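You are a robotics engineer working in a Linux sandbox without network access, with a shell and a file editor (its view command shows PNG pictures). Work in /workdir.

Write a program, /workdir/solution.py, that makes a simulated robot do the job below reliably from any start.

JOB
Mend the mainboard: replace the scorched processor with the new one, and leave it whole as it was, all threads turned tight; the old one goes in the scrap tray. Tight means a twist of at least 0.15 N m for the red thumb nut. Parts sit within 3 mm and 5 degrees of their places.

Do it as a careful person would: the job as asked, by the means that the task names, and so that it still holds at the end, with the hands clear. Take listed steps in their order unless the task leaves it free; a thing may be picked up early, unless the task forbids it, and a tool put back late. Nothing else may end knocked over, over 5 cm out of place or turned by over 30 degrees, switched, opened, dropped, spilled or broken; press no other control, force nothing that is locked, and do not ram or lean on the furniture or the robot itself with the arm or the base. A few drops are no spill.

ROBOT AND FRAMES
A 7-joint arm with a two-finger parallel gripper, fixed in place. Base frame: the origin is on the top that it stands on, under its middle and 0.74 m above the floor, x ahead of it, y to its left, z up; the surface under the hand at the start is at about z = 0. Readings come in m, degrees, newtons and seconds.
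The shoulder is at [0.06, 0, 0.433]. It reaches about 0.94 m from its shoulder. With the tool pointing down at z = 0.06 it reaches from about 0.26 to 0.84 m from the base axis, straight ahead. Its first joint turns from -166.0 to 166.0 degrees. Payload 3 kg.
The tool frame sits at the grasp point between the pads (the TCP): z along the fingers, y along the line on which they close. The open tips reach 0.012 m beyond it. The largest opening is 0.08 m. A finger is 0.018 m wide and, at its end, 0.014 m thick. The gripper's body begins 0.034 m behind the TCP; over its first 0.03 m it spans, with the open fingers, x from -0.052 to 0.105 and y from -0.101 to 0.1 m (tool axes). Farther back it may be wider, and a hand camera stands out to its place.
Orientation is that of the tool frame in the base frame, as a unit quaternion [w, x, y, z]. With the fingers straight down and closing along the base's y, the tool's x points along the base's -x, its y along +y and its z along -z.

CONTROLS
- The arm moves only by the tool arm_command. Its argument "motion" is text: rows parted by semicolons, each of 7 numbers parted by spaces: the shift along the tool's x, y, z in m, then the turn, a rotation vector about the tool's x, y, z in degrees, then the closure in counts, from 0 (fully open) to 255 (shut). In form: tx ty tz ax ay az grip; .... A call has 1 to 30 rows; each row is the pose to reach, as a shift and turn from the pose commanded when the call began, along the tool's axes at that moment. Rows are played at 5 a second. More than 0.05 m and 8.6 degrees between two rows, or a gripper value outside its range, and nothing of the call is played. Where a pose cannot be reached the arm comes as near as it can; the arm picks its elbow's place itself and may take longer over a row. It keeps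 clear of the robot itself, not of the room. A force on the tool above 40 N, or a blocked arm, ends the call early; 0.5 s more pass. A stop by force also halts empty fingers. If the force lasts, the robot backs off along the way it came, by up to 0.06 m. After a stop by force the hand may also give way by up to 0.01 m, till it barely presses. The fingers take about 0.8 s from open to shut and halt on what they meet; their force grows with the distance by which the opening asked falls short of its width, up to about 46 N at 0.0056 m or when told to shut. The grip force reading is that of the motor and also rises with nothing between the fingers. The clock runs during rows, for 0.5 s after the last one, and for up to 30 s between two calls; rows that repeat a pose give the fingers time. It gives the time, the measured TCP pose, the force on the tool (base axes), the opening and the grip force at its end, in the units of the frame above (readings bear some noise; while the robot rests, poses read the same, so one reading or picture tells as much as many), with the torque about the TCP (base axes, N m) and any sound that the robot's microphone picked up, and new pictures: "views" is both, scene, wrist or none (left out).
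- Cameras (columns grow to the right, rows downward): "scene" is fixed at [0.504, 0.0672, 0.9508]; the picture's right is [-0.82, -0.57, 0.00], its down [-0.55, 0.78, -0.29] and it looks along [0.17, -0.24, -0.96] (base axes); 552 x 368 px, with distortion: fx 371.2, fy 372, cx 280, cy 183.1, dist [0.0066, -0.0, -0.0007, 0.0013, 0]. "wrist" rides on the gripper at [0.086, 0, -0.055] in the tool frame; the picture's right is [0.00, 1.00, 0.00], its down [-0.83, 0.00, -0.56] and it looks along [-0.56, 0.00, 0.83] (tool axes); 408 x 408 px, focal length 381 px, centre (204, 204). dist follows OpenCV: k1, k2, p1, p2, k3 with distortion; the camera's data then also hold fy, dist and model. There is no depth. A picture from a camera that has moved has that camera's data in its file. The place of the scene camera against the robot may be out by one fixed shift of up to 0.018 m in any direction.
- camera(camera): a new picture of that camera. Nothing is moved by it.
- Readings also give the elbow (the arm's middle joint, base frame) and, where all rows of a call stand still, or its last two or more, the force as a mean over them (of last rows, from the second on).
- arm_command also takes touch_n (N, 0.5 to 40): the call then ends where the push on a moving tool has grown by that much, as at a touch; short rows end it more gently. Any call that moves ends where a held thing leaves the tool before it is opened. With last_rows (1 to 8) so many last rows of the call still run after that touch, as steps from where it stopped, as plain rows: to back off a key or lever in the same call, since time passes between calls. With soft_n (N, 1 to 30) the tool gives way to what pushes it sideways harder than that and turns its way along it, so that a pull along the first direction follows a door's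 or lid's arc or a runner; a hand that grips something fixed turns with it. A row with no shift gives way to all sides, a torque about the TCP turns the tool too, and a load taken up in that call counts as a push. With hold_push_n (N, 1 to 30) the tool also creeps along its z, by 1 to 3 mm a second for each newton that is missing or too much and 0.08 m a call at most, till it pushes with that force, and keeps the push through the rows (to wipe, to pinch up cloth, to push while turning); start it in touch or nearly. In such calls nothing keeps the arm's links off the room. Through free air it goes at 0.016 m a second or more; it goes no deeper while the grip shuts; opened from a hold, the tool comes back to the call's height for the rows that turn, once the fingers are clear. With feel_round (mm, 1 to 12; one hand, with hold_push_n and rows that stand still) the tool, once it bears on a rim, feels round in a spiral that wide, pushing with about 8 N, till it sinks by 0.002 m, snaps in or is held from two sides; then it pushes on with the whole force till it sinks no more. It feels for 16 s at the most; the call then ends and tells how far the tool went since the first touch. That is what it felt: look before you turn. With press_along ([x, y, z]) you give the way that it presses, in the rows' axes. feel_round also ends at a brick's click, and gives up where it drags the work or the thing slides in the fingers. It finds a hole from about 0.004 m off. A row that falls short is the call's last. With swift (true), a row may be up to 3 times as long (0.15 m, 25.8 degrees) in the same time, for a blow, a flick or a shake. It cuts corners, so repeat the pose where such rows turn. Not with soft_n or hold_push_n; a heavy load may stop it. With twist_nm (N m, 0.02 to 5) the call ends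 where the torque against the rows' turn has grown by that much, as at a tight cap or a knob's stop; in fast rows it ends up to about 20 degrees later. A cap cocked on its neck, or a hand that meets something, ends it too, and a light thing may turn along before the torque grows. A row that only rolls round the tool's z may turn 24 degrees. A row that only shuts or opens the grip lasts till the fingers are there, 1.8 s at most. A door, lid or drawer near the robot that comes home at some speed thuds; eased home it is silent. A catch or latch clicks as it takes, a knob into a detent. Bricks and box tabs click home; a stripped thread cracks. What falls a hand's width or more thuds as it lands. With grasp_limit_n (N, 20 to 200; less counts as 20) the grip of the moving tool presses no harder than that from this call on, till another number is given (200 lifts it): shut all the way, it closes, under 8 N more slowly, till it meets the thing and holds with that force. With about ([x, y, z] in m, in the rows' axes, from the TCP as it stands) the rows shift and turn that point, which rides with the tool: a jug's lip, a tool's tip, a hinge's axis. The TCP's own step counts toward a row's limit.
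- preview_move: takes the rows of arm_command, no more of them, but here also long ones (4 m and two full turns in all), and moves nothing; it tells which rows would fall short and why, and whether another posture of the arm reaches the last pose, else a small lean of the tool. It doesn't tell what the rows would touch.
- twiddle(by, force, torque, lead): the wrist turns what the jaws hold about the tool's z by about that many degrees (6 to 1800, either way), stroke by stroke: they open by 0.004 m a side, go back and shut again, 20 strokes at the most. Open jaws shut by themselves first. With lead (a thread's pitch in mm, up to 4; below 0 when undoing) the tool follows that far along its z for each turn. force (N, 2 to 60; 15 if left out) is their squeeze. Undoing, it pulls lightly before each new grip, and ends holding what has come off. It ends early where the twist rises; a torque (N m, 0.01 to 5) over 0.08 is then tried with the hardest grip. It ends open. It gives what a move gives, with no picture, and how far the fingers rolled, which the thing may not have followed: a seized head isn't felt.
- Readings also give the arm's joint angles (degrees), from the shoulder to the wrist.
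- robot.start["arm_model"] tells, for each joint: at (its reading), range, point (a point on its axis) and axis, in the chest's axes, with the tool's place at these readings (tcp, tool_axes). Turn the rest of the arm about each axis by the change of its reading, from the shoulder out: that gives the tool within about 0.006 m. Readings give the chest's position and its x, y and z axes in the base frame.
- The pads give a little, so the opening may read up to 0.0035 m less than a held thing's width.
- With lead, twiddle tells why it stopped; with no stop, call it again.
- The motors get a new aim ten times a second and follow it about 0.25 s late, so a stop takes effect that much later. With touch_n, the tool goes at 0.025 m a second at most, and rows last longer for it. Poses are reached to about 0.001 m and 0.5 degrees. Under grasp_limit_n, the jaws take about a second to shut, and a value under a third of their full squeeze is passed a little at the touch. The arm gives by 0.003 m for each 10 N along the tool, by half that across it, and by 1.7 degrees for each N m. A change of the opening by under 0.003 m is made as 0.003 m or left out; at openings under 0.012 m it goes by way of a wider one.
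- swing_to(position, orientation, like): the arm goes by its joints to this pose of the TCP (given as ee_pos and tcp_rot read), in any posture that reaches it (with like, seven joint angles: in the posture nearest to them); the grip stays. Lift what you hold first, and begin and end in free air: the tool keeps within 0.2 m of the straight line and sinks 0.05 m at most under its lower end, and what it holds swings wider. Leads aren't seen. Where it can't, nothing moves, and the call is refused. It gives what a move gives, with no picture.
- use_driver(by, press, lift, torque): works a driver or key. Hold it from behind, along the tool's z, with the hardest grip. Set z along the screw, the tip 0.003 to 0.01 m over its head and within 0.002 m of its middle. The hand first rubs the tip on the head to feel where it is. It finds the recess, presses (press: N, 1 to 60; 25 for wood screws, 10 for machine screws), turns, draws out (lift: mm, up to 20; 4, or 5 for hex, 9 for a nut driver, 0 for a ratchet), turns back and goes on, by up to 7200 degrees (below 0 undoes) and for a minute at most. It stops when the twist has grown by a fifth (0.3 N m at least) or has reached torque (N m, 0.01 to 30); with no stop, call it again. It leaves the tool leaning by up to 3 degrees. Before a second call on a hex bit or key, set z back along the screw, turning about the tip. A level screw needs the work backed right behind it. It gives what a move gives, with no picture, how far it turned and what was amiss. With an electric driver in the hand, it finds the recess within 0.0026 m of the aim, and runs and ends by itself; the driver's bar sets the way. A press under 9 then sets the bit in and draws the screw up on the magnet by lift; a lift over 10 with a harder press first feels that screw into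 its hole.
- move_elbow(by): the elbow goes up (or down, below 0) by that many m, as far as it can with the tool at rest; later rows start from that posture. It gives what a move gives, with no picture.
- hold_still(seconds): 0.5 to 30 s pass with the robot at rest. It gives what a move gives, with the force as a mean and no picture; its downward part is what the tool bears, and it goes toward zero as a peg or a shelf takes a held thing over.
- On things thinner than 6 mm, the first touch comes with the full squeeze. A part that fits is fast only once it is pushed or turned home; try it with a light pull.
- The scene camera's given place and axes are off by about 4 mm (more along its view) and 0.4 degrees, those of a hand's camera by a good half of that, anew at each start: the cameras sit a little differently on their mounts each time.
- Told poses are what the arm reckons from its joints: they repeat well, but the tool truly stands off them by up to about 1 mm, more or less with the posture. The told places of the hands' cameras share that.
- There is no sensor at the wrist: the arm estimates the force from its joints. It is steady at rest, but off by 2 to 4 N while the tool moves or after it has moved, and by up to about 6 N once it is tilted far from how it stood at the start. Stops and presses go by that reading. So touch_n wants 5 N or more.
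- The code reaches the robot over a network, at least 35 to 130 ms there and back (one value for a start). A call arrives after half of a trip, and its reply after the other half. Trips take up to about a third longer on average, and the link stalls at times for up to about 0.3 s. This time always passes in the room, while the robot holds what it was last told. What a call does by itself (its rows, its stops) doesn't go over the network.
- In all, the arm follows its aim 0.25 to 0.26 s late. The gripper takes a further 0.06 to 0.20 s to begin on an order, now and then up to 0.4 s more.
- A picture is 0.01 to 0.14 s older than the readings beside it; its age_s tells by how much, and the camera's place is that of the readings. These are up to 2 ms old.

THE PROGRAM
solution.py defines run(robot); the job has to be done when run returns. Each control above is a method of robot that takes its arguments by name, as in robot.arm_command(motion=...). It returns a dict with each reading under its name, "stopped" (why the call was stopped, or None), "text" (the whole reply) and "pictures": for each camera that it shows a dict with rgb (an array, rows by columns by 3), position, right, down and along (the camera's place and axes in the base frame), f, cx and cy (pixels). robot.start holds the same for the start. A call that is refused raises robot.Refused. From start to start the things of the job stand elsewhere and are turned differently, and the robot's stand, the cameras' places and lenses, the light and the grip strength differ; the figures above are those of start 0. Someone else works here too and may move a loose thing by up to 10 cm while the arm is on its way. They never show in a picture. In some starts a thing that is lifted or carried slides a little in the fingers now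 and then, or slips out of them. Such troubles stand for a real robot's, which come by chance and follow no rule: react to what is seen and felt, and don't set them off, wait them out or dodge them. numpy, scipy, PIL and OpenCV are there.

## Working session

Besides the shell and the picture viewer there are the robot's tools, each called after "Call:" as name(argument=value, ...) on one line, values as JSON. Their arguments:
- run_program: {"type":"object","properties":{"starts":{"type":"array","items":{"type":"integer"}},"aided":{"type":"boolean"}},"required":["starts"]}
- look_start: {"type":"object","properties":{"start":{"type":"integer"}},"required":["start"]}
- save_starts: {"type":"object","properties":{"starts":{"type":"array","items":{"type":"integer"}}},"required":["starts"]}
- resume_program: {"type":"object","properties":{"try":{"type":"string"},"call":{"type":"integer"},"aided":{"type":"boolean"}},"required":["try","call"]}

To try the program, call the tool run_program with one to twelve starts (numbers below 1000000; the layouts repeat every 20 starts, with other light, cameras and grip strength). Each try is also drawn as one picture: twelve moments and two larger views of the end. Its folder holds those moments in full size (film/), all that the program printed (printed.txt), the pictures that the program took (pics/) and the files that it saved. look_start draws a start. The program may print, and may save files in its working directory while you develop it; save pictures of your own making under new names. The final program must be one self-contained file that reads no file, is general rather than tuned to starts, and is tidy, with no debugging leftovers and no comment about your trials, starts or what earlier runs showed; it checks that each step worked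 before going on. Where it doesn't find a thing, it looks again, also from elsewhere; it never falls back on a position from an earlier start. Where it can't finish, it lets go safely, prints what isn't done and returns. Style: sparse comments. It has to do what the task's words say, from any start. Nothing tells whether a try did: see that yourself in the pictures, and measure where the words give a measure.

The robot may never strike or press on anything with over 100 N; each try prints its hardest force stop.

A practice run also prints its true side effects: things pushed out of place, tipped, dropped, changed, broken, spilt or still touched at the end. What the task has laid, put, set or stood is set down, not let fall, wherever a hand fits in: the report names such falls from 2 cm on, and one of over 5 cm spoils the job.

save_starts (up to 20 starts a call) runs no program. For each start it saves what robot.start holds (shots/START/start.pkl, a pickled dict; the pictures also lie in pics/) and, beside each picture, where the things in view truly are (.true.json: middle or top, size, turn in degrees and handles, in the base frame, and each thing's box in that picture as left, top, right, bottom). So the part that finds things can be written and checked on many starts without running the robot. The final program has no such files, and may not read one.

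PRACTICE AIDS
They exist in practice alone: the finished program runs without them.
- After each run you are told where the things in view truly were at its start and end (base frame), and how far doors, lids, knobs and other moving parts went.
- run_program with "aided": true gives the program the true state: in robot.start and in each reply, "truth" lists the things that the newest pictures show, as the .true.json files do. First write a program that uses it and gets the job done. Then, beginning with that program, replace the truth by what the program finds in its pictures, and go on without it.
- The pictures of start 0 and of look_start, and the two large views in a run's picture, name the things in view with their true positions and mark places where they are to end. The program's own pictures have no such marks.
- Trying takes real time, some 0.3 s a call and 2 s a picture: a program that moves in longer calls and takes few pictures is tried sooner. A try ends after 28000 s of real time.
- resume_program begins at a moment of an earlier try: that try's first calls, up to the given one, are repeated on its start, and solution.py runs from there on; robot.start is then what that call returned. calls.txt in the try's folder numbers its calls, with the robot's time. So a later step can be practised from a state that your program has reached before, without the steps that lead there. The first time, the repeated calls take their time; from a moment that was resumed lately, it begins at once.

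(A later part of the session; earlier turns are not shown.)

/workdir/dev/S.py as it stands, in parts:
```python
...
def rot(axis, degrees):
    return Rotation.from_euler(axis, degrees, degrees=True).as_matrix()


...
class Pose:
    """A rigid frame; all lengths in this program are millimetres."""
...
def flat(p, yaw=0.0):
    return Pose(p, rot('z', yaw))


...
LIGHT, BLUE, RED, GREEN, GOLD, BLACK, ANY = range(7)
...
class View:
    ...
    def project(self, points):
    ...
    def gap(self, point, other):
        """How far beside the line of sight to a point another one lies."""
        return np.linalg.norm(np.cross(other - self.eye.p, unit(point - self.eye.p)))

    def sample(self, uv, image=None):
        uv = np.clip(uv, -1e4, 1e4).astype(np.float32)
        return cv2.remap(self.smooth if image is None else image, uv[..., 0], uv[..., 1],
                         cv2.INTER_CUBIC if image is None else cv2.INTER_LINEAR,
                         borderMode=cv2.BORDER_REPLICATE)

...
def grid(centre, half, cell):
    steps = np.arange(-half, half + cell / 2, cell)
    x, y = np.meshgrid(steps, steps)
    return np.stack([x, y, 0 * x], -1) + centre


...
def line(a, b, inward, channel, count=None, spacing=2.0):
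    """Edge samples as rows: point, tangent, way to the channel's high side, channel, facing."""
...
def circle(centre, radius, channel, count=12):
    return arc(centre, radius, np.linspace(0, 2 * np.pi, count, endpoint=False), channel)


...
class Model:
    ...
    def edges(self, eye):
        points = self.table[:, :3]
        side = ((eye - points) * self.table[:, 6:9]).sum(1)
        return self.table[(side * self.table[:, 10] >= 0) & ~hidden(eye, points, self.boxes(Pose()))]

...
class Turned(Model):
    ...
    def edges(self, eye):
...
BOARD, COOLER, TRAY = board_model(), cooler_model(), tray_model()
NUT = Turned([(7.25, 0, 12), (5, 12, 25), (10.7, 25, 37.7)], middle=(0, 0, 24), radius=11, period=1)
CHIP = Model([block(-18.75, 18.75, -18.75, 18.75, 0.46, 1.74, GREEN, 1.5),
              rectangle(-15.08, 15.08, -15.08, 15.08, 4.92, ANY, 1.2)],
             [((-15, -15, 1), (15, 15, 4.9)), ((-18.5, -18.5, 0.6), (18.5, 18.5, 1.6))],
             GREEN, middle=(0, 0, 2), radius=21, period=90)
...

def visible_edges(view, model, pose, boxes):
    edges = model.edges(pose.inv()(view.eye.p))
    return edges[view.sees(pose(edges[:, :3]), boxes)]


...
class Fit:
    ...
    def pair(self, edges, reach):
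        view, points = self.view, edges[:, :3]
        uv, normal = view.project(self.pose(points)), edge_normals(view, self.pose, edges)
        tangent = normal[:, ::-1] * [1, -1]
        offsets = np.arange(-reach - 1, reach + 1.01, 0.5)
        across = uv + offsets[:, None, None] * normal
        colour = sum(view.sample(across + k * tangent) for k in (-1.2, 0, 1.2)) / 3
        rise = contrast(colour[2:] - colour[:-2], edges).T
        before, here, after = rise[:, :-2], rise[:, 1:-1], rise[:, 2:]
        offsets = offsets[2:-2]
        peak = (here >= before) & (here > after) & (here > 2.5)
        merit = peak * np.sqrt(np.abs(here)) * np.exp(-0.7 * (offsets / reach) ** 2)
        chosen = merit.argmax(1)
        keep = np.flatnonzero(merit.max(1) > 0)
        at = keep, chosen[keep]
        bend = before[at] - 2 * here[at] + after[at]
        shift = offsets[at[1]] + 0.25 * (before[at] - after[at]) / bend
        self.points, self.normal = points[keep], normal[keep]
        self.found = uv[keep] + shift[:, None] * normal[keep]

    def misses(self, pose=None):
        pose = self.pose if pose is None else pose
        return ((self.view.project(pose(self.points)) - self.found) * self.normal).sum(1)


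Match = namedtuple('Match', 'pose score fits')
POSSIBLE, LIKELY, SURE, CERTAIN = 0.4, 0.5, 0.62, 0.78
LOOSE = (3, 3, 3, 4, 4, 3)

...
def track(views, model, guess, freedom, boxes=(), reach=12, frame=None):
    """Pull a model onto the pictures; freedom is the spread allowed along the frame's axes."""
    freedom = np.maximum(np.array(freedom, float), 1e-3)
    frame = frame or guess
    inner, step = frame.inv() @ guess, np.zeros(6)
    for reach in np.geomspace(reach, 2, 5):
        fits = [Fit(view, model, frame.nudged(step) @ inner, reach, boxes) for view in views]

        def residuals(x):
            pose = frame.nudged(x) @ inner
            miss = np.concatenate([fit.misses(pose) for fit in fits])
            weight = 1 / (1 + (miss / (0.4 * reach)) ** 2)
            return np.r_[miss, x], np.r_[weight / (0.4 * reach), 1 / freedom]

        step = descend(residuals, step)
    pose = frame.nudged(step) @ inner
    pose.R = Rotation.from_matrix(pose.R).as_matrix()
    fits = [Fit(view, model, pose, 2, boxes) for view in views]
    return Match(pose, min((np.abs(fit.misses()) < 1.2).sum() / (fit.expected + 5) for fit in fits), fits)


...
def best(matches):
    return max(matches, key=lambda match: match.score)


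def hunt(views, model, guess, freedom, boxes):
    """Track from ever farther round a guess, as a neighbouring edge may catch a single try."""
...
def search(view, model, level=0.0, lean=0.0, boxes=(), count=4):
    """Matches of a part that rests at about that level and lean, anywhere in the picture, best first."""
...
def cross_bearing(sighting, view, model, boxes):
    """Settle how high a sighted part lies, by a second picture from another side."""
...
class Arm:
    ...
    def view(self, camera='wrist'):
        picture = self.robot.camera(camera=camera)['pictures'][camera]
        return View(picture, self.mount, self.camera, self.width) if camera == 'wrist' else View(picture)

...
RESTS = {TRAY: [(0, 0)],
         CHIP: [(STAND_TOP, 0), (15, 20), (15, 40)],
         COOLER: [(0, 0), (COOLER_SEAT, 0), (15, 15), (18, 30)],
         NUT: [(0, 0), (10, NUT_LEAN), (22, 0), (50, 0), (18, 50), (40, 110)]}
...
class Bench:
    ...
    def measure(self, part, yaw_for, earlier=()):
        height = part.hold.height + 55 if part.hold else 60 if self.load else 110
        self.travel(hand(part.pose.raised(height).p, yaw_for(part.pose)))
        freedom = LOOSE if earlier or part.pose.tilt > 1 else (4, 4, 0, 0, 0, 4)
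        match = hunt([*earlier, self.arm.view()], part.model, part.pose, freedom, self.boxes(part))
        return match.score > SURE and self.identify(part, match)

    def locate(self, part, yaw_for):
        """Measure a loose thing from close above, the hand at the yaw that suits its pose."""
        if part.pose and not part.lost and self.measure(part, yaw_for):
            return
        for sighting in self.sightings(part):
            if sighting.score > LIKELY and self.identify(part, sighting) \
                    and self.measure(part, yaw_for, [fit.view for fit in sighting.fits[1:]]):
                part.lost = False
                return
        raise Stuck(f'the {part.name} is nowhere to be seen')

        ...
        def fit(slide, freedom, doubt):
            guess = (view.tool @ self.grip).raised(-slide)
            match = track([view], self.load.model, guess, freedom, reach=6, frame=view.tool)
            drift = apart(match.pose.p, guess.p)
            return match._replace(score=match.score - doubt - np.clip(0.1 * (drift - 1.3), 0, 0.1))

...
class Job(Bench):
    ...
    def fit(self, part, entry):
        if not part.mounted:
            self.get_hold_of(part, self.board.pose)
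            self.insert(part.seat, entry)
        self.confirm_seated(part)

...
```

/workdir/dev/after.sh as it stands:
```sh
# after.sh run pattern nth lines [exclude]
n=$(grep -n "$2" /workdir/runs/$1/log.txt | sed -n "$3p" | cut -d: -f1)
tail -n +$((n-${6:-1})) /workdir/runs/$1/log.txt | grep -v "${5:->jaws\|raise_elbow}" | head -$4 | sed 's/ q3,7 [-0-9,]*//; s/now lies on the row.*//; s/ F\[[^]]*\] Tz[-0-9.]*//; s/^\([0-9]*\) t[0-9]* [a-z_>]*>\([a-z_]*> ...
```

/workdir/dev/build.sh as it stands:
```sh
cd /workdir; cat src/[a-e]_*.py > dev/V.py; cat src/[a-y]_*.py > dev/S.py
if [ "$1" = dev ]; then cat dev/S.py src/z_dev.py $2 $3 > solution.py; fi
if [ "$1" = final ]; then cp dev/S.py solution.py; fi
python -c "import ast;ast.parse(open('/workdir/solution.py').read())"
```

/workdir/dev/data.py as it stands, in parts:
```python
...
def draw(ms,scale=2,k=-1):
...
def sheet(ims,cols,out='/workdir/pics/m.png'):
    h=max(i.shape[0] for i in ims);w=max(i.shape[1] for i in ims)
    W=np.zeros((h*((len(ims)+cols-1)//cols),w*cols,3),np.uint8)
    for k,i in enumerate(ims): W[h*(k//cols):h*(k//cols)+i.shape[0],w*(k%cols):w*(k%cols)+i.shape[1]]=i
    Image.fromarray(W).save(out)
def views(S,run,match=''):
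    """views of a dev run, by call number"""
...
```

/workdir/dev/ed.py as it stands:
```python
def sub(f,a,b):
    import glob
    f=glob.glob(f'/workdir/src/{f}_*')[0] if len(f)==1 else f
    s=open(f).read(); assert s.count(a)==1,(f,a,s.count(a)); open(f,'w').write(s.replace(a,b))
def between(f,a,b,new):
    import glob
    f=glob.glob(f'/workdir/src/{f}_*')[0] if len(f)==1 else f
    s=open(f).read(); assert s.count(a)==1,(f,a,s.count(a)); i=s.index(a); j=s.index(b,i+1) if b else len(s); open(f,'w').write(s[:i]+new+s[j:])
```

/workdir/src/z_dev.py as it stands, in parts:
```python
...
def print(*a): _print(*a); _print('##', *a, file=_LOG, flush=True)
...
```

```bash
cd /workdir/dev; cat > pv.py <<'E'
import S, data, numpy as np, sys, cv2
ims=[]; cache={}
for a in sys.argv[1:]:
    run,ks=a.split(':')
    V=cache.setdefault(run,None) or data.views(S,run,''); cache[run]=V
    for k in map(int,ks.split(',')):
        im=V[k].rgb.astype(np.uint8).copy(); cv2.putText(im,f'{run[-2:]}:{k}',(5,20),0,.7,(255,0,255),2); ims.append(im)
    cache.clear()
data.sheet(ims,min(4,len(ims)))
E
sh after.sh 016_start61 'beside the sco' 1 10 xx 8;  sh after.sh 016_start62 'FORCED DROP second' 1 200 'PIC\|fit search\|fit cross\|gaze\|jaws' | head -70; python pv.py 016_start61:269 016_start62:230 016_start65:220 016_start69:264 016_start60:47,52 016_start66:48 016_start64:120
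```

```text
272 measure>travel [ 541.8 -161.9 75.9] y141.6 tl0.3 w46.6/0.2 
273 PIC locate>measure>view
 fit measure CHIP 0.93/171 [ 541.96 -161.45 10.8 ] y-38.26 tl23.8 *0/1 first 0.93
274 close_on>travel [ 541.9 -145.6 47.1] y141.9 tl23.8 w46.6/0.1 
275 close_on>feel {'touch_n': 7} [ 542.6 -152.3 31.6] y141.9 tl23.7 w46.6/0.0 
276 close_on>feel {'touch_n': 5} [ 542.2 -154.7 25.7] y141.9 tl23.7 w46.4/0.0 stopped in row 9: TOUCH 
277 close_on>feel {'touch_n': 5} [ 542.3 -154.6 25.7] y141.9 tl23.6 w46.4/0.0 stopped in row 4: TOUCH 
278 pick>close_on [ 542.3 -145.7 47.2] y141.9 tl23.7 w46.6/0.0 
## Mishap: the fingers met something beside the scorched processor
279 measure>travel [ 499.5 -104.2 104.3] y10.1 tl2.0 w46.6/0.0 
118 set_down>travel [ 665.2 -270.9 96.6] y152.9 tl0.2 w33.3/0.0 
## Mishap: FORCED DROP second nut
 T red thumb nut [ 669. -277. 28.] -169.0 64 [0.007, 0.05]
 T mainboard [ 629. -243. 20.] 180.0 0 [0.0, 0.041]
142 measure>travel [ 668.2 -258.4 113.6] y76.4 tl0.2 w36.3/0.2 
143 measure>travel [ 669.1 -260.5 107.1] y91.8 tl0.1 w36.3/0.0 
 fit measure NUT 0.81/83 [ 668.76 -259.77 20.14] y-90.74 tl62.8 *0/1 first 0.81
145 close_on>travel [ 661.6 -281.6 68.7] y94.7 tl14.9 w36.3/0.0 
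146 close_on>feel {'touch_n': 7} [ 664.6 -284.5 53.1] y94.6 tl14.8 w36.3/0.0 
147 close_on>feel {'touch_n': 5} [ 666.8 -286.9 41.1] y94.6 tl14.8 w36.3/0.2 
148 take>grasp {'grasp_limit_n': 30} [ 667.6 -287.1 40.9] y94.6 tl14.9 w21.1/25.3 
149 take>rise {'touch_n': 12} [ 667.1 -286.9 54.9] y94.6 tl14.9 w21.1/25.5 
150 over_board>travel [ 628.9 -251.2 110. ] y89.4 tl0.2 w21.1/24.8 
 T finned cooler [ 630. -240. 40.] -168.0 0 [0.027, 0.054]
 T red thumb nut [ 629. -237. 100.] -178.0 76 [0.083, 0.116]
 T scorched processor [ 632. -252. 24.] -179.0 0 [0.022, 0.027]
 T mainboard [ 631. -243. 20.] -179.0 0 [0.0, 0.041]
 fit watch_board BOARD 0.86/329 [ 631.36 -250.89 -0.06] y0.57 tl0.0 *0/1 first 0.86
152 set_down>travel [ 631.5 -269.6 97.1] y90.6 tl9.0 w21.1/25.1 
 T red thumb nut [ 631. -254. 89.] -178.0 85 [0.075, 0.103]
 fit watch_load NUT 0.62/27 [ 630.92 -234.59 86.14] y-91.60 tl81.7 *0/20 first 0.62
154 stand_up>set_down [ 632.6 -271. 96.8] y91.1 tl9.0 w21.1/24.9 
155 set_down>feel {'touch_n': 7} [ 633.2 -271. 84.8] y91.1 tl8.8 w21.1/25.2 
156 set_down>feel {'touch_n': 5} [ 632.9 -270.7 71.7] y91.1 tl8.8 w21.1/25.3 stopped in row 18: TOUCH 
158 get_hold_of>stand_up {'touch_n': 10} [ 631.7 -269.7 71.5] y90.7 tl28.0 w26.0/0.1 
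159 take>grasp {'grasp_limit_n': 30} [ 632. -269.5 71.4] y90.7 tl28.3 w21.1/27.6 
160 take>rise {'touch_n': 12} [ 632.1 -269.3 86.5] y90.7 tl28.0 w21.1/27.9 
161 set_down>travel [ 631.7 -245. 112.3] y90.7 tl53.4 w21.1/27.7 
 T red thumb nut [ 632. -251. 95.] 175.0 1 [0.076, 0.114]
 fit watch_load NUT 0.79/24 [ 631.8 -249.25 74.06] y-101.32 tl0.2 *2/20 first 0.34
163 stand_up>set_down [ 632.3 -245.7 112.1] y90.6 tl53.4 w21.1/27.4 
164 set_down>feel {'touch_n': 7} [ 632.8 -245.2 104.5] y90.6 tl53.4 w21.1/27.5 
165 set_down>feel {'touch_n': 5} [ 632.8 -245.3 89.7] y90.6 tl53.4 w21.1/28.0 stopped in row 19: TOUCH 
167 release>rise [ 632.2 -245.1 124.4] y90.7 tl53.6 w35.9/0.0 
168 measure>travel [ 632. -249.2 135.5] y-33.6 tl19.1 w35.9/0.0 
169 measure>travel [ 632.2 -250.3 141.9] y-101.4 tl0.1 w35.9/0.1 
 T finned cooler [ 630. -240. 40.] -167.0 0 [0.027, 0.054]
 T red thumb nut [ 633. -251. 73.] 175.0 0 [0.054, 0.092]
 fit measure NUT 0.92/96 [ 633.11 -249.76 53.88] y-101.41 tl0.0 *0/1 first 0.92
171 pick>close_on [ 632.8 -250.1 117.1] y-101.4 tl0.1 w35.9/0.0 
172 close_on>feel {'touch_n': 7} [ 632.9 -250.4 99.7] y-101.4 tl0.0 w35.9/0.1 
173 close_on>feel {'touch_n': 5} [ 632.6 -249.9 86.9] y-101.4 tl0.1 w35.9/0.0 
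174 take>grasp {'grasp_limit_n': 30} [ 632.6 -250. 86.9] y-101.4 tl0.1 w21.3/25.0 
175 take>rise {'touch_n': 12} [ 632.8 -249.8 101.8] y-101.4 tl0.1 w21.3/24.7 
176 set_down>travel [ 589.5 -375.1 76.1] y-90.6 tl0.1 w33.3/0.2 
## Mishap: FORCED DROP second nut
 T red thumb nut [ 613. -327. 20.] -159.0 28 [-0.004, 0.044]
183 measure>travel [ 614. -326.9 100.5] y67.2 tl0.3 w36.3/0.1 
184 measure>travel [ 613.3 -334.8 87.9] y90.0 tl0.2 w36.3/0.1 
 fit measure NUT 0.75/118 [ 609.15 -334.89 3.55] y2.08 tl28.4 *2/25 first 0.74
186 close_on>travel [ 614. -324.1 71.7] y-70.5 tl0.2 w36.3/0.0 
187 close_on>travel [ 615.1 -320.6 67.1] y-110.1 tl0.3 w36.3/0.1 
188 close_on>feel {'touch_n': 7} [ 614.4 -320.5 49.5] y-110.0 tl0.3 w36.3/0.1 
189 close_on>feel {'touch_n': 5} [ 614.5 -320.9 37.8] y-110.0 tl0.3 w36.3/0.3 
190 take>grasp {'grasp_limit_n': 30} [ 614.4 -321.2 37.8] y-110.1 tl0.2 w21.1/26.0 
191 take>rise {'touch_n': 12} [ 614.8 -320.4 52.5] y-110.1 tl0.2 w21.1/25.0 
192 over_board>travel [ 627. -269.1 102.2] y36.4 tl0.3 w21.1/24.5 
193 over_board>travel [ 631.1 -250.6 109.3] y90.3 tl0.2 w21.1/25.0 
 T red thumb nut [ 631. -244. 92.] 41.0 28 [0.068, 0.116]
 fit watch_board BOARD 0.87/334 [ 631.24 -250.74 -0.06] y0.57 tl0.0 *0/1 first 0.87
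195 set_down>travel [ 631.7 -273.1 94.4] y90.8 tl53.5 w21.1/24.9 
 T red thumb nut [ 631. -255. 90.] 9.0 82 [0.071, 0.108]
 fit watch_load NUT 0.84/44 [ 630.84 -235.56 87.22] y-110.42 tl81.7 *0/20 first 0.84
197 stand_up>set_down [ 632.5 -273.9 94.4] y90.8 tl53.8 w21.1/25.0 
198 set_down>feel {'touch_n': 7} [ 632.8 -273.5 81.4] y90.3 tl53.5 w21.1/25.5 
199 set_down>feel {'touch_n': 5} [ 632.8 -274.1 68.5] y90.3 tl53.5 w21.1/24.4 stopped in row 17: TOUCH 
201 get_hold_of>stand_up {'touch_n': 10} [ 631.1 -270. 71.1] y90.7 tl28.2 w26.0/0.1 
202 take>grasp {'grasp_limit_n': 30} [ 631.4 -269.7 71.3] y90.7 tl28.2 w21.1/27.7 
203 take>rise {'touch_n': 12} [ 632.2 -270. 86.2] y90.7 tl28.2 w21.1/27.8 
204 set_down>travel [ 631.4 -245. 112.9] y90.5 tl54.1 w21.1/28.2 
```

View /workdir/pics/m.png

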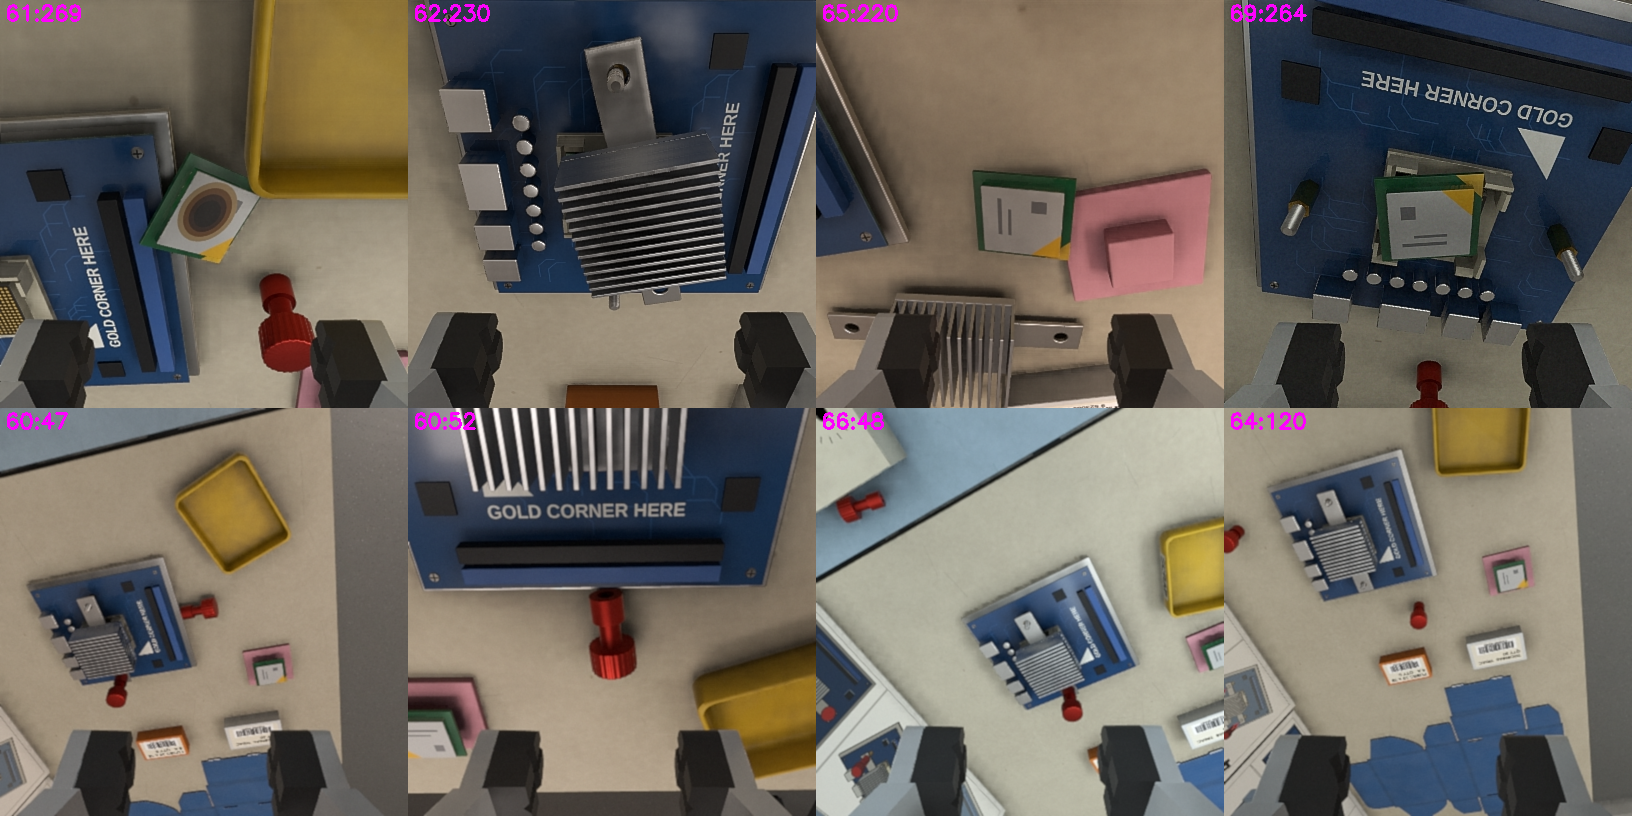

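```bash
cd /workdir/dev; cat > drops.py <<'E'
import sys,glob,re
N={'first nut':'red thumb nut','second nut':'red thumb nut','cooler':'finned cooler','scorched processor':'scorched processor','new processor':'processor'}
for d in sorted(glob.glob(f'/workdir/runs/{sys.argv[1]}_*')):
    L=open(d+'/log.txt').read().split('\n')
    b=[l for l in L if 'T mainboard' in l][0]; bx,by=[float(x) for x in re.findall(r'-?\d+\.',b)[:2]]; by-=8
    for i,l in enumerate(L):
        if 'FORCED DROP' in l:
            name=l.split('DROP ')[1]; p=[float(x) for x in re.findall(r'-?\d+\.\d*',L[i-1].split('[')[1].split(']')[0])]
            t=next((x for x in L[i:] if x.strip().startswith('T '+N[name])),None)
            v=[float(x) for x in re.findall(r'-?\d+\.?\d*',t)]
            print(d[-2:],name[:9].ljust(9),f'from {p[0]-bx:4.0f} {p[1]-by:4.0f} {p[2]:3.0f} to {v[0]-bx:4.0f} {v[1]-by:4.0f} {v[2]:3.0f} tilt {v[4]:.0f}')
E
python drops.py 016 | sort -k2,2 -s
```

```text
61 cooler    from   80  -49  68 to   46  -28  41 tilt 17
61 cooler    from  124  -76  64 to  118  -70  14 tilt 0
61 cooler    from  134  -82  63 to  136  -81  14 tilt 0
63 cooler    from   26  -16  68 to    1    1  40 tilt 0
63 cooler    from  132  -88  62 to  125  -84  14 tilt 0
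63 cooler    from   66  -43  68 to   97  -60  19 tilt 12
65 cooler    from  134   84  63 to  127   82  14 tilt 0
67 cooler    from  141  -61  64 to  141  -61  14 tilt 0
67 cooler    from   48  -21  68 to   98  -31  18 tilt 14
68 cooler    from  138  -81  63 to  103  -47  19 tilt 10
68 cooler    from   68  -39  68 to  115  -65  17 tilt 11
68 cooler    from  102  -57  66 to  111  -60  14 tilt 3
69 cooler    from  100   40  68 to   58   30  37 tilt 27
69 cooler    from  134   52  63 to  118   32  14 tilt 0
69 cooler    from  133   52  63 to  135   47  14 tilt 0
60 first nut from    6  107  78 to   -7  104  10 tilt 81
61 first nut from  -29   41  97 to  -39   19  33 tilt 0
61 first nut from   15  122  83 to    9  108  19 tilt 0
62 first nut from  -26  -37  96 to   49    0  51 tilt 0
63 first nut from   -6 -123  76 to   -8  -99  10 tilt 81
64 first nut from  -50  -11  88 to  -50    1  55 tilt 0
64 first nut from  -41 -102  77 to   49    0  51 tilt 0
66 first nut from  -49   -8  88 to -220  -79  10 tilt 82
67 first nut from  -38  -47  84 to -142  -58  10 tilt 81
68 first nut from  -25  -30  96 to  -65  -42  24 tilt 81
68 first nut from   18  -45  97 to  -22  -51  33 tilt 77
69 first nut from   17 -114  77 to   11 -104  19 tilt 0
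69 first nut from   22 -124  76 to   19 -116  19 tilt 0
65 new proce from   47   84  55 to   74  128   6 tilt 9
67 new proce from    1   -2  61 to    4    5  28 tilt 0
67 new proce from    0   -1  62 to   -1   -1  24 tilt 0
68 new proce from   23   42  56 to   61  115   3 tilt 0
68 new proce from   43   82  55 to   63  116   3 tilt 0
69 new proce from    2    1  60 to    0    1  24 tilt 0
69 new proce from    2    1  62 to   -3    3  26 tilt 6
61 scorched  from  -57  102  55 to  -37   93  13 tilt 24
63 scorched  from  -26  199  60 to  -18  139   3 tilt 0
63 scorched  from  -26  193  60 to  -26  191   7 tilt 0
65 scorched  from   -4   10  55 to  -13   41  25 tilt 7
65 scorched  from  -18   60  55 to  -13   41  25 tilt 7
67 scorched  from  -13  173  60 to  -13  173   7 tilt 0
68 scorched  from  -90  158  53 to  -91  155   7 tilt 0
69 scorched  from  -60  178  61 to  -59  173   7 tilt 0
61 second nu from   50 -110  77 to   28 -121  10 tilt 81
61 second nu from   50 -124  76 to   44 -106  19 tilt 0
62 second nu from   35  -18  97 to   39  -24  28 tilt 64
62 second nu from  -40 -122  76 to  -17  -74  20 tilt 28
63 second nu from  127   37  76 to  124   37  19 tilt 0
64 second nu from  126   54  78 to  116   48  19 tilt 0
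65 second nu from   57  -41  84 to   56  -32  33 tilt 0
67 second nu from   90   43  82 to   78   41  18 tilt 49
67 second nu from  117   71  76 to   97   57  19 tilt 0
68 second nu from  125   28  77 to  172   84  18 tilt 117
68 second nu from  128   29  76 to  109   25  19 tilt 0
69 second nu from   20  124  76 to   20  118  19 tilt 0
```

```bash
cd /workdir/dev; cat > t24.py <<'E'
import S, data, numpy as np, time, cv2
from S import *
np.set_printoptions(suppress=True, precision=2, linewidth=200)
ims=[]
for run,ks,pose in (('016_start64',(114,116,118,120),flat((696,-205,0))),('016_start60',(47,49,52),Pose((626.2,-168.8,6.9),rot('z',96.5)@rot('y',82)))):
    V=data.views(S,run,'gaze|measure')
    for k in ks:
        v=V[k]; m=track([v],NUT,pose,(3,3,0,0,0,3),[],4,Pose(pose.p)); f=m.fits[0]
        print(run,k,f'{m.score:.2f}',m.pose.p,len(f.misses()),f.expected,np.percentile(f.misses(),[10,30,50,70,90]))
        im=data.draw([m],8); c=(v.project(m.pose((0,0,19)))*8).astype(int); r=200
        ims.append(im[max(c[1]-r,0):c[1]+r,max(c[0]-r,0):c[0]+r])
data.sheet(ims,4)
E
python t24.py
```

```text
016_start64 114 0.72 [ 696.75 -205.4    -0.  ] 96 96 [-1.84 -0.96 -0.57 -0.43  0.06]
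016_start64 116 0.55 [ 696.84 -206.88   -0.  ] 92 97 [-1.94 -1.45 -0.6  -0.19  0.12]
016_start64 118 0.90 [ 695.43 -204.84   -0.  ] 94 96 [-0.94 -0.6  -0.35 -0.17 -0.02]
016_start64 120 0.50 [ 698.2  -205.13   -0.  ] 86 96 [-1.87 -1.52 -0.51 -0.2   0.17]
016_start60 47 0.72 [ 626.93 -166.24    6.9 ] 113 122 [-1.46 -1.06 -0.71 -0.2  -0.05]
016_start60 49 0.55 [ 624.38 -167.9     6.9 ] 84 106 [-1.79 -1.09 -0.23 -0.08  0.1 ]
016_start60 52 0.55 [ 626.23 -168.99    6.9 ] 77 116 [-0.64 -0.25 -0.07  0.08  1.06]
```

View /workdir/pics/m.png

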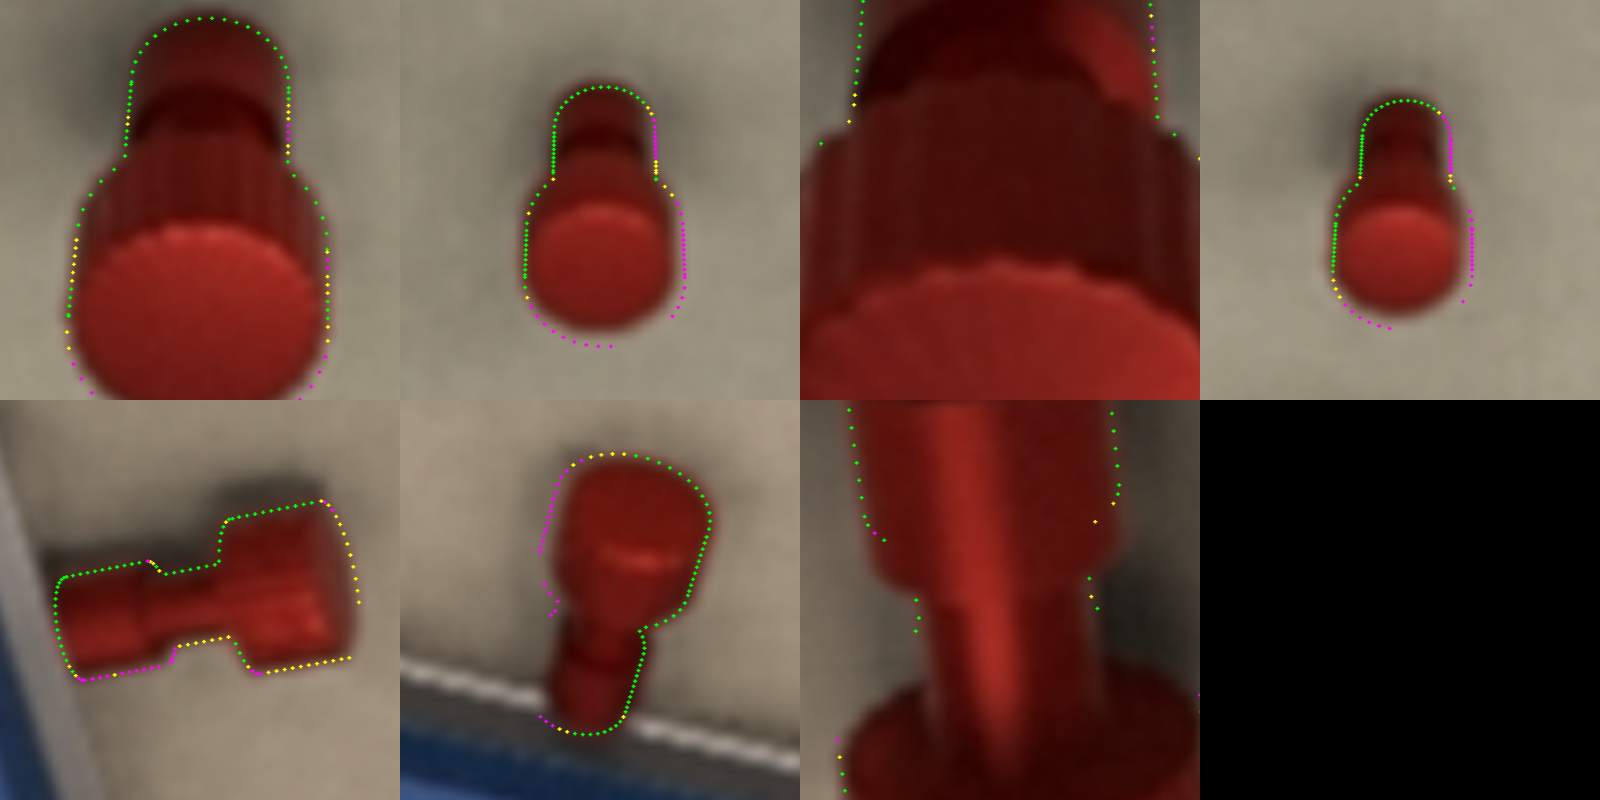

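```bash
cd /workdir/dev; cat > e33.py <<'E'
from ed import *
sub('e','''        self.found = uv[keep] + shift[:, None] * normal[keep]
''','''        shift -= GLARE * (edges[keep, 9] == RED)
        self.found = uv[keep] + shift[:, None] * normal[keep]
''')
sub('e','''def visible_edges(''','''GLARE = 0.55  # pixels by which a bright ground eats into the dark nuts


def visible_edges(''')
sub('e','''        return ((self.view.project(pose(self.points)) - self.found) * self.normal).sum(1)
''','''        return ((self.view.project(pose(self.points)) - self.found) * self.normal).sum(1)

    @property
    def score(self):
        return (np.abs(self.misses()) < 1.2).sum() / (self.expected + 5)
''')
sub('e','min((np.abs(fit.misses()) < 1.2).sum() / (fit.expected + 5) for fit in fits)','np.mean([fit.score for fit in fits])')
sub('h','return match.score > SURE and self.identify','return match.fits[-1].score > SURE and self.identify')
sub('h','if sighting.score > LIKELY and','if sighting.fits[-1].score > LIKELY and')
E
python e33.py; sh build.sh; python t24.py; cat > t25.py <<'E'
import S, data, numpy as np, time, sys, re
from S import *
np.set_printoptions(suppress=True, precision=1, linewidth=200)
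def show(m,model): return f"{'/'.join(f'{f.score:.2f}' for f in m.fits)} {m.pose(CEN[model])} {m.pose.tilt:.0f}"
N={'first nut':'red thumb nut','second nut':'red thumb nut','cooler':'finned cooler','scorched processor':'scorched processor','new processor':'processor'}
CEN={NUT:(0,0,19),COOLER:(0,0,13.6),CHIP:(0,0,2.5)}
for run in sys.argv[2:]:
  V=data.views(S,run,'gaze|measure'); L=open(f'/workdir/runs/{run}/log.txt').read().split('\n')
  for i,l in enumerate(L):
    if 'FORCED DROP' in l and sys.argv[1] in l:
        name=l.split('DROP ')[1]; model=NUT if 'nut' in name else COOLER if name=='cooler' else CHIP
        ks=[int(x.split()[0]) for x in L[i:] if ' PIC ' in x and 'sightings' in x][:2]
        t=next((x for x in L[i:] if x.strip().startswith('T '+N[name])),None); tv=[float(x) for x in re.findall(r'-?\d+\.?\d*',t)]
        a,b=V[ks[0]],V[ks[1]]; ms=[]
        for level,lean in RESTS[model]:
            ms+=[m for m in search(a,model,level,lean) if m.score>POSSIBLE and a.gap(m.pose(model.middle),np.array(tv[:3]))<30]
            if any(m.score>CERTAIN for m in ms): break
        xs=[cross_bearing(m,b,model,[]) for m in ms]
        print(run[-2:],ks,'T',tv[:3],tv[4],' '.join(f'{m.score:.2f}>{x.score:.2f}' for m,x in zip(ms,xs)),'|',show(best(xs),model) if xs else None)
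E
python t25.py nut 016_start6{0,1,2,3,4,5,6,7,8,9}
```

```text
016_start64 114 0.95 [ 695.92 -205.15   -0.  ] 96 96 [-0.6  -0.4  -0.25 -0.12  0.01]
016_start64 116 0.95 [ 695.88 -205.71   -0.  ] 96 96 [-0.76 -0.53 -0.41 -0.29 -0.08]
016_start64 118 0.92 [ 695.27 -205.      0.  ] 93 95 [-0.34 -0.02  0.14  0.25  0.45]
016_start64 120 0.88 [ 697.06 -205.71   -0.  ] 96 96 [-1.14 -0.64 -0.45 -0.28  0.01]
016_start60 47 0.91 [ 626.07 -166.65    6.9 ] 117 122 [-0.73 -0.31 -0.15 -0.05  0.12]
016_start60 49 0.85 [ 626.88 -167.73    6.9 ] 104 106 [-1.18 -0.7  -0.38 -0.16  0.04]
016_start60 52 0.52 [ 626.17 -169.24    6.9 ] 76 116 [-0.33  0.27  0.41  0.69  1.39]
60 [47, 49] T [623.0, -149.0, 10.0] 81.0 0.42>0.41 0.91>0.90 | 0.91/0.89 [ 623.9 -147.9   10.5] 80
61 [47, 49] T [541.0, -234.0, 33.0] 0.0 0.79>0.87 | 0.87/0.86 [ 540.5 -234.5   33.6] 1
61 [71, 73] T [589.0, -145.0, 19.0] 0.0 0.95>0.95 | 0.94/0.95 [ 588.1 -145.4   20.3] 0
61 [123, 125] T [608.0, -374.0, 10.0] 81.0 0.86>0.87 | 0.87/0.88 [ 607.2 -374.6   10.9] 80
61 [168, 170] T [624.0, -359.0, 19.0] 0.0 0.95>0.95 | 0.95/0.95 [ 623.2 -360.    19.2] 0
62 [48, 50] T [679.0, -253.0, 51.0] 0.0 0.86>0.47 | 0.94/0.00 [ 693.4 -254.9   37.4] 1
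62 [124, 127] T [669.0, -277.0, 28.0] 64.0 0.41>0.43 | 0.42/0.44 [ 663.5 -286.7   40.6] 46
62 [180, 182] T [613.0, -327.0, 20.0] 28.0 0.66>0.45 0.90>0.55 | 0.93/0.17 [ 617.8 -320.7   30.3] 46
63 [47, 49] T [522.0, -402.0, 10.0] 81.0 0.42>0.41 0.96>0.95 | 0.96/0.95 [ 522.7 -401.1   10.2] 81
63 [122, 124] T [654.0, -266.0, 19.0] 0.0 0.91>0.93 | 0.91/0.95 [ 654.2 -265.5   19.3] 0
64 [48, 50] T [530.0, -252.0, 55.0] 0.0 0.71>0.47 0.58>0.36 0.77>0.47 0.71>0.47 0.57>0.42 0.69>0.36 | 0.93/0.00 [ 531.9 -254.4   51.6] 2
64 [65, 67] T [629.0, -253.0, 51.0] 0.0 0.94>0.75 | 0.65/0.84 [ 629.6 -252.8   50. ] 0
64 [114, 116] T [696.0, -205.0, 19.0] 0.0 0.95>0.94 | 0.95/0.93 [ 695.8 -205.2   19. ] 1
65 [79, 81] T [686.0, -285.0, 33.0] 0.0 0.64>0.89 0.50>0.30 0.64>0.88 0.61>0.50 0.75>0.53 | 0.85/0.92 [ 685.6 -285.8   32. ] 0
66 [48, 50] T [310.0, -332.0, 10.0] 82.0 0.57>0.61 0.90>0.87 | 0.91/0.84 [ 308.6 -334.1    6.8] 83
67 [46, 48] T [438.0, -311.0, 10.0] 81.0 0.71>0.84 0.72>0.63 0.66>0.77 | 0.72/0.95 [ 438.8 -311.4   10.9] 80
67 [119, 121] T [658.0, -212.0, 18.0] 49.0 0.44>0.41 0.49>0.43 0.87>0.91 | 0.89/0.93 [ 658.  -212.2   18.6] 49
67 [160, 162] T [677.0, -196.0, 19.0] 0.0 0.93>0.93 | 0.93/0.92 [ 676.9 -195.9   18.9] 0
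68 [48, 50] T [465.0, -345.0, 24.0] 81.0 0.43>0.48 0.92>0.90 | 0.90/0.90 [ 464.5 -345.    23.6] 81
68 [88, 90] T [508.0, -354.0, 33.0] 77.0 0.81>0.75 0.66>0.76 | 0.80/0.72 [ 507.5 -354.6   32.7] 77
68 [162, 164] T [702.0, -219.0, 18.0] 117.0 0.72>0.92 0.70>0.73 0.49>0.71 0.94>0.93 0.93>0.92 | 0.93/0.93 [ 701.1 -219.1   18.4] 115
68 [202, 204] T [639.0, -278.0, 19.0] 0.0 0.95>0.95 | 0.95/0.95 [ 638.2 -278.3   18.7] 0
69 [47, 49] T [641.0, -357.0, 19.0] 0.0 0.93>0.95 | 0.94/0.95 [ 643.2 -357.5   19.5] 0
69 [61, 63] T [649.0, -369.0, 19.0] 0.0 0.94>0.95 | 0.94/0.95 [ 650.7 -369.5   19.4] 0
69 [109, 111] T [650.0, -135.0, 19.0] 0.0 0.95>0.95 | 0.95/0.95 [ 653.2 -134.9   18.1] 0
```

```bash
cd /workdir/dev; cat > t24.py <<'E'
import S, data, numpy as np, time, cv2
from S import *
np.set_printoptions(suppress=True, precision=2, linewidth=200)
ims=[]
V=data.views(S,'016_start60','gaze|measure')
m=hunt([V[49],V[52]],NUT,Pose((626.2,-166.8,6.9),rot('z',96.5)@rot('y',82)),LOOSE,[]); print([f.score for f in m.fits],m.pose.p,m.pose.yaw)
ims.append(data.draw([m],2))
V=data.views(S,'016_start62','gaze|measure')
ims.append(np.vstack([np.hstack([V[k].rgb for k in ks]) for ks in ((124,127),(180,182))]).astype(np.uint8))
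data.sheet(ims,2)
E
python t24.py
```

```text
[np.float64(0.8648648648648649), np.float64(0.9504132231404959)] [ 625.96 -166.94    8.13] 95.36480472032278
```

View /workdir/pics/m.png

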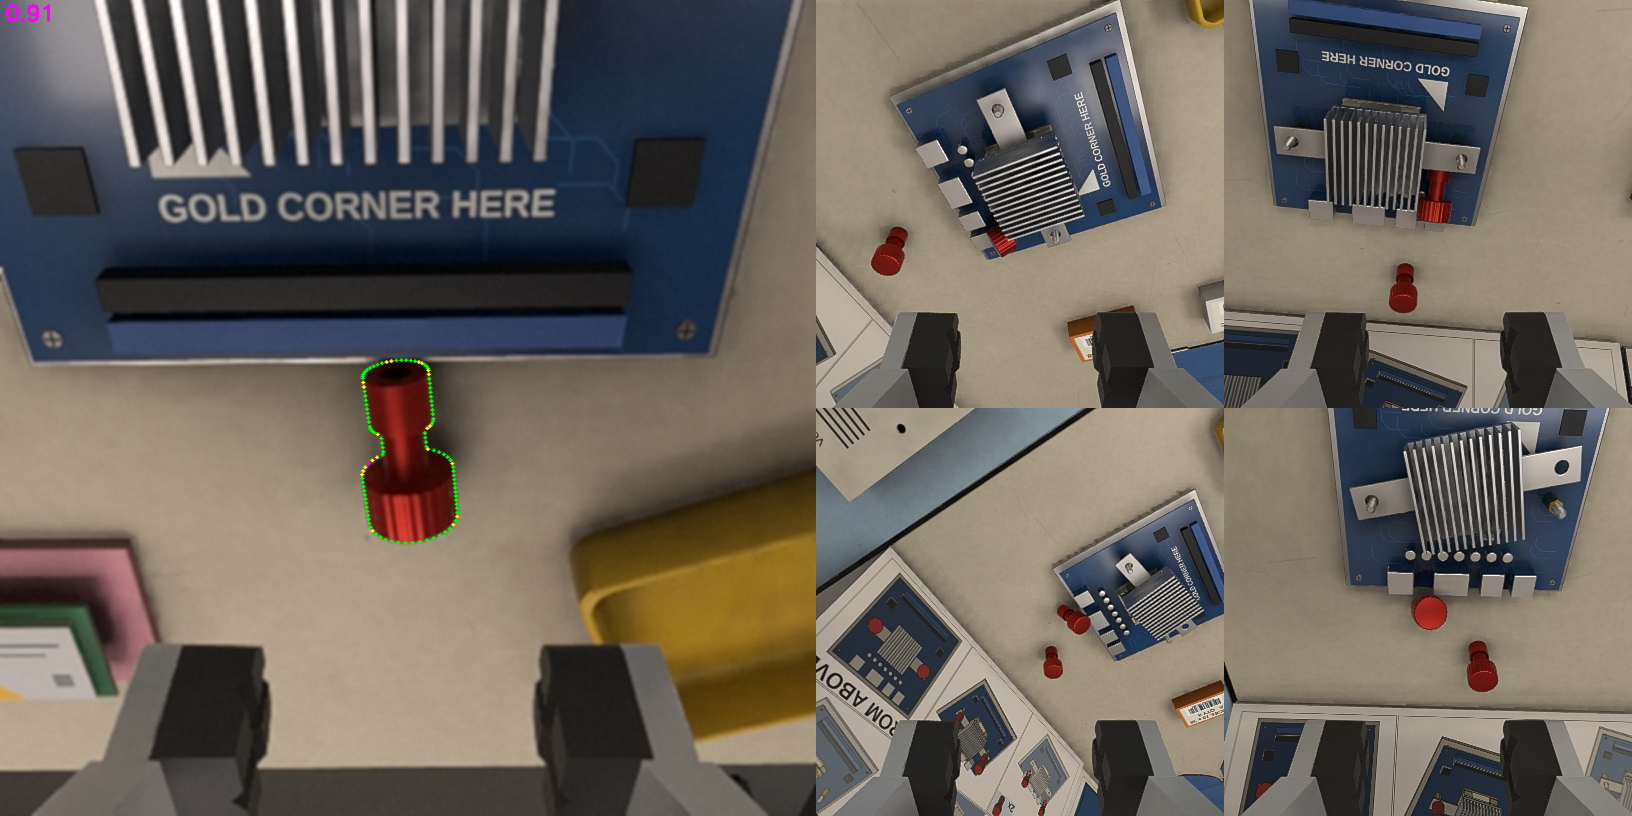

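```bash
cd /workdir/dev; grep "PIC" ../runs/016_start69/log.txt | sed -n 60,75p | cut -c1-100; cat > t26.py <<'E'
import S, data, numpy as np, time, cv2
from S import *
def rect(v,c,z,half=40,s=5):
    g=grid(np.array([c[0],c[1],z]),half,1/s)[::-1]
    im=v.sample(v.project(g),v.rgb).astype(np.uint8).copy()
    for k in range(-half,half+1,10):
        p=int((k+half)*s); cv2.line(im,(p,0),(p,8),(255,255,0),1); cv2.line(im,(0,p),(8,p),(255,255,0),1)
        for j in range(-half,half+1,10): cv2.circle(im,(p,int((j+half)*s)),1,(255,0,255),-1)
    cv2.putText(im,f'z{z}',(10,25),0,.6,(255,0,255),2); return im
V=data.views(S,'016_start69','')
ims=[rect(V[264],(630,-252),z) for z in (21,26)]+[rect(V[260],(630,-252),z) for z in (21,26)]
V=data.views(S,'016_start65','')
ims+=[rect(V[220],(726,-83),z) for z in (3,15)]+[rect(V[218],(726,-83),z) for z in (3,15)]
data.sheet(ims,4)
E
python t26.py
```

```text
271 PIC wrist fit>get_hold_of>pick>locate>measure>view
278 PIC wrist fit>get_hold_of>pick>locate>measure>view
285 PIC wrist fit>get_hold_of>pick>locate>measure>view
```

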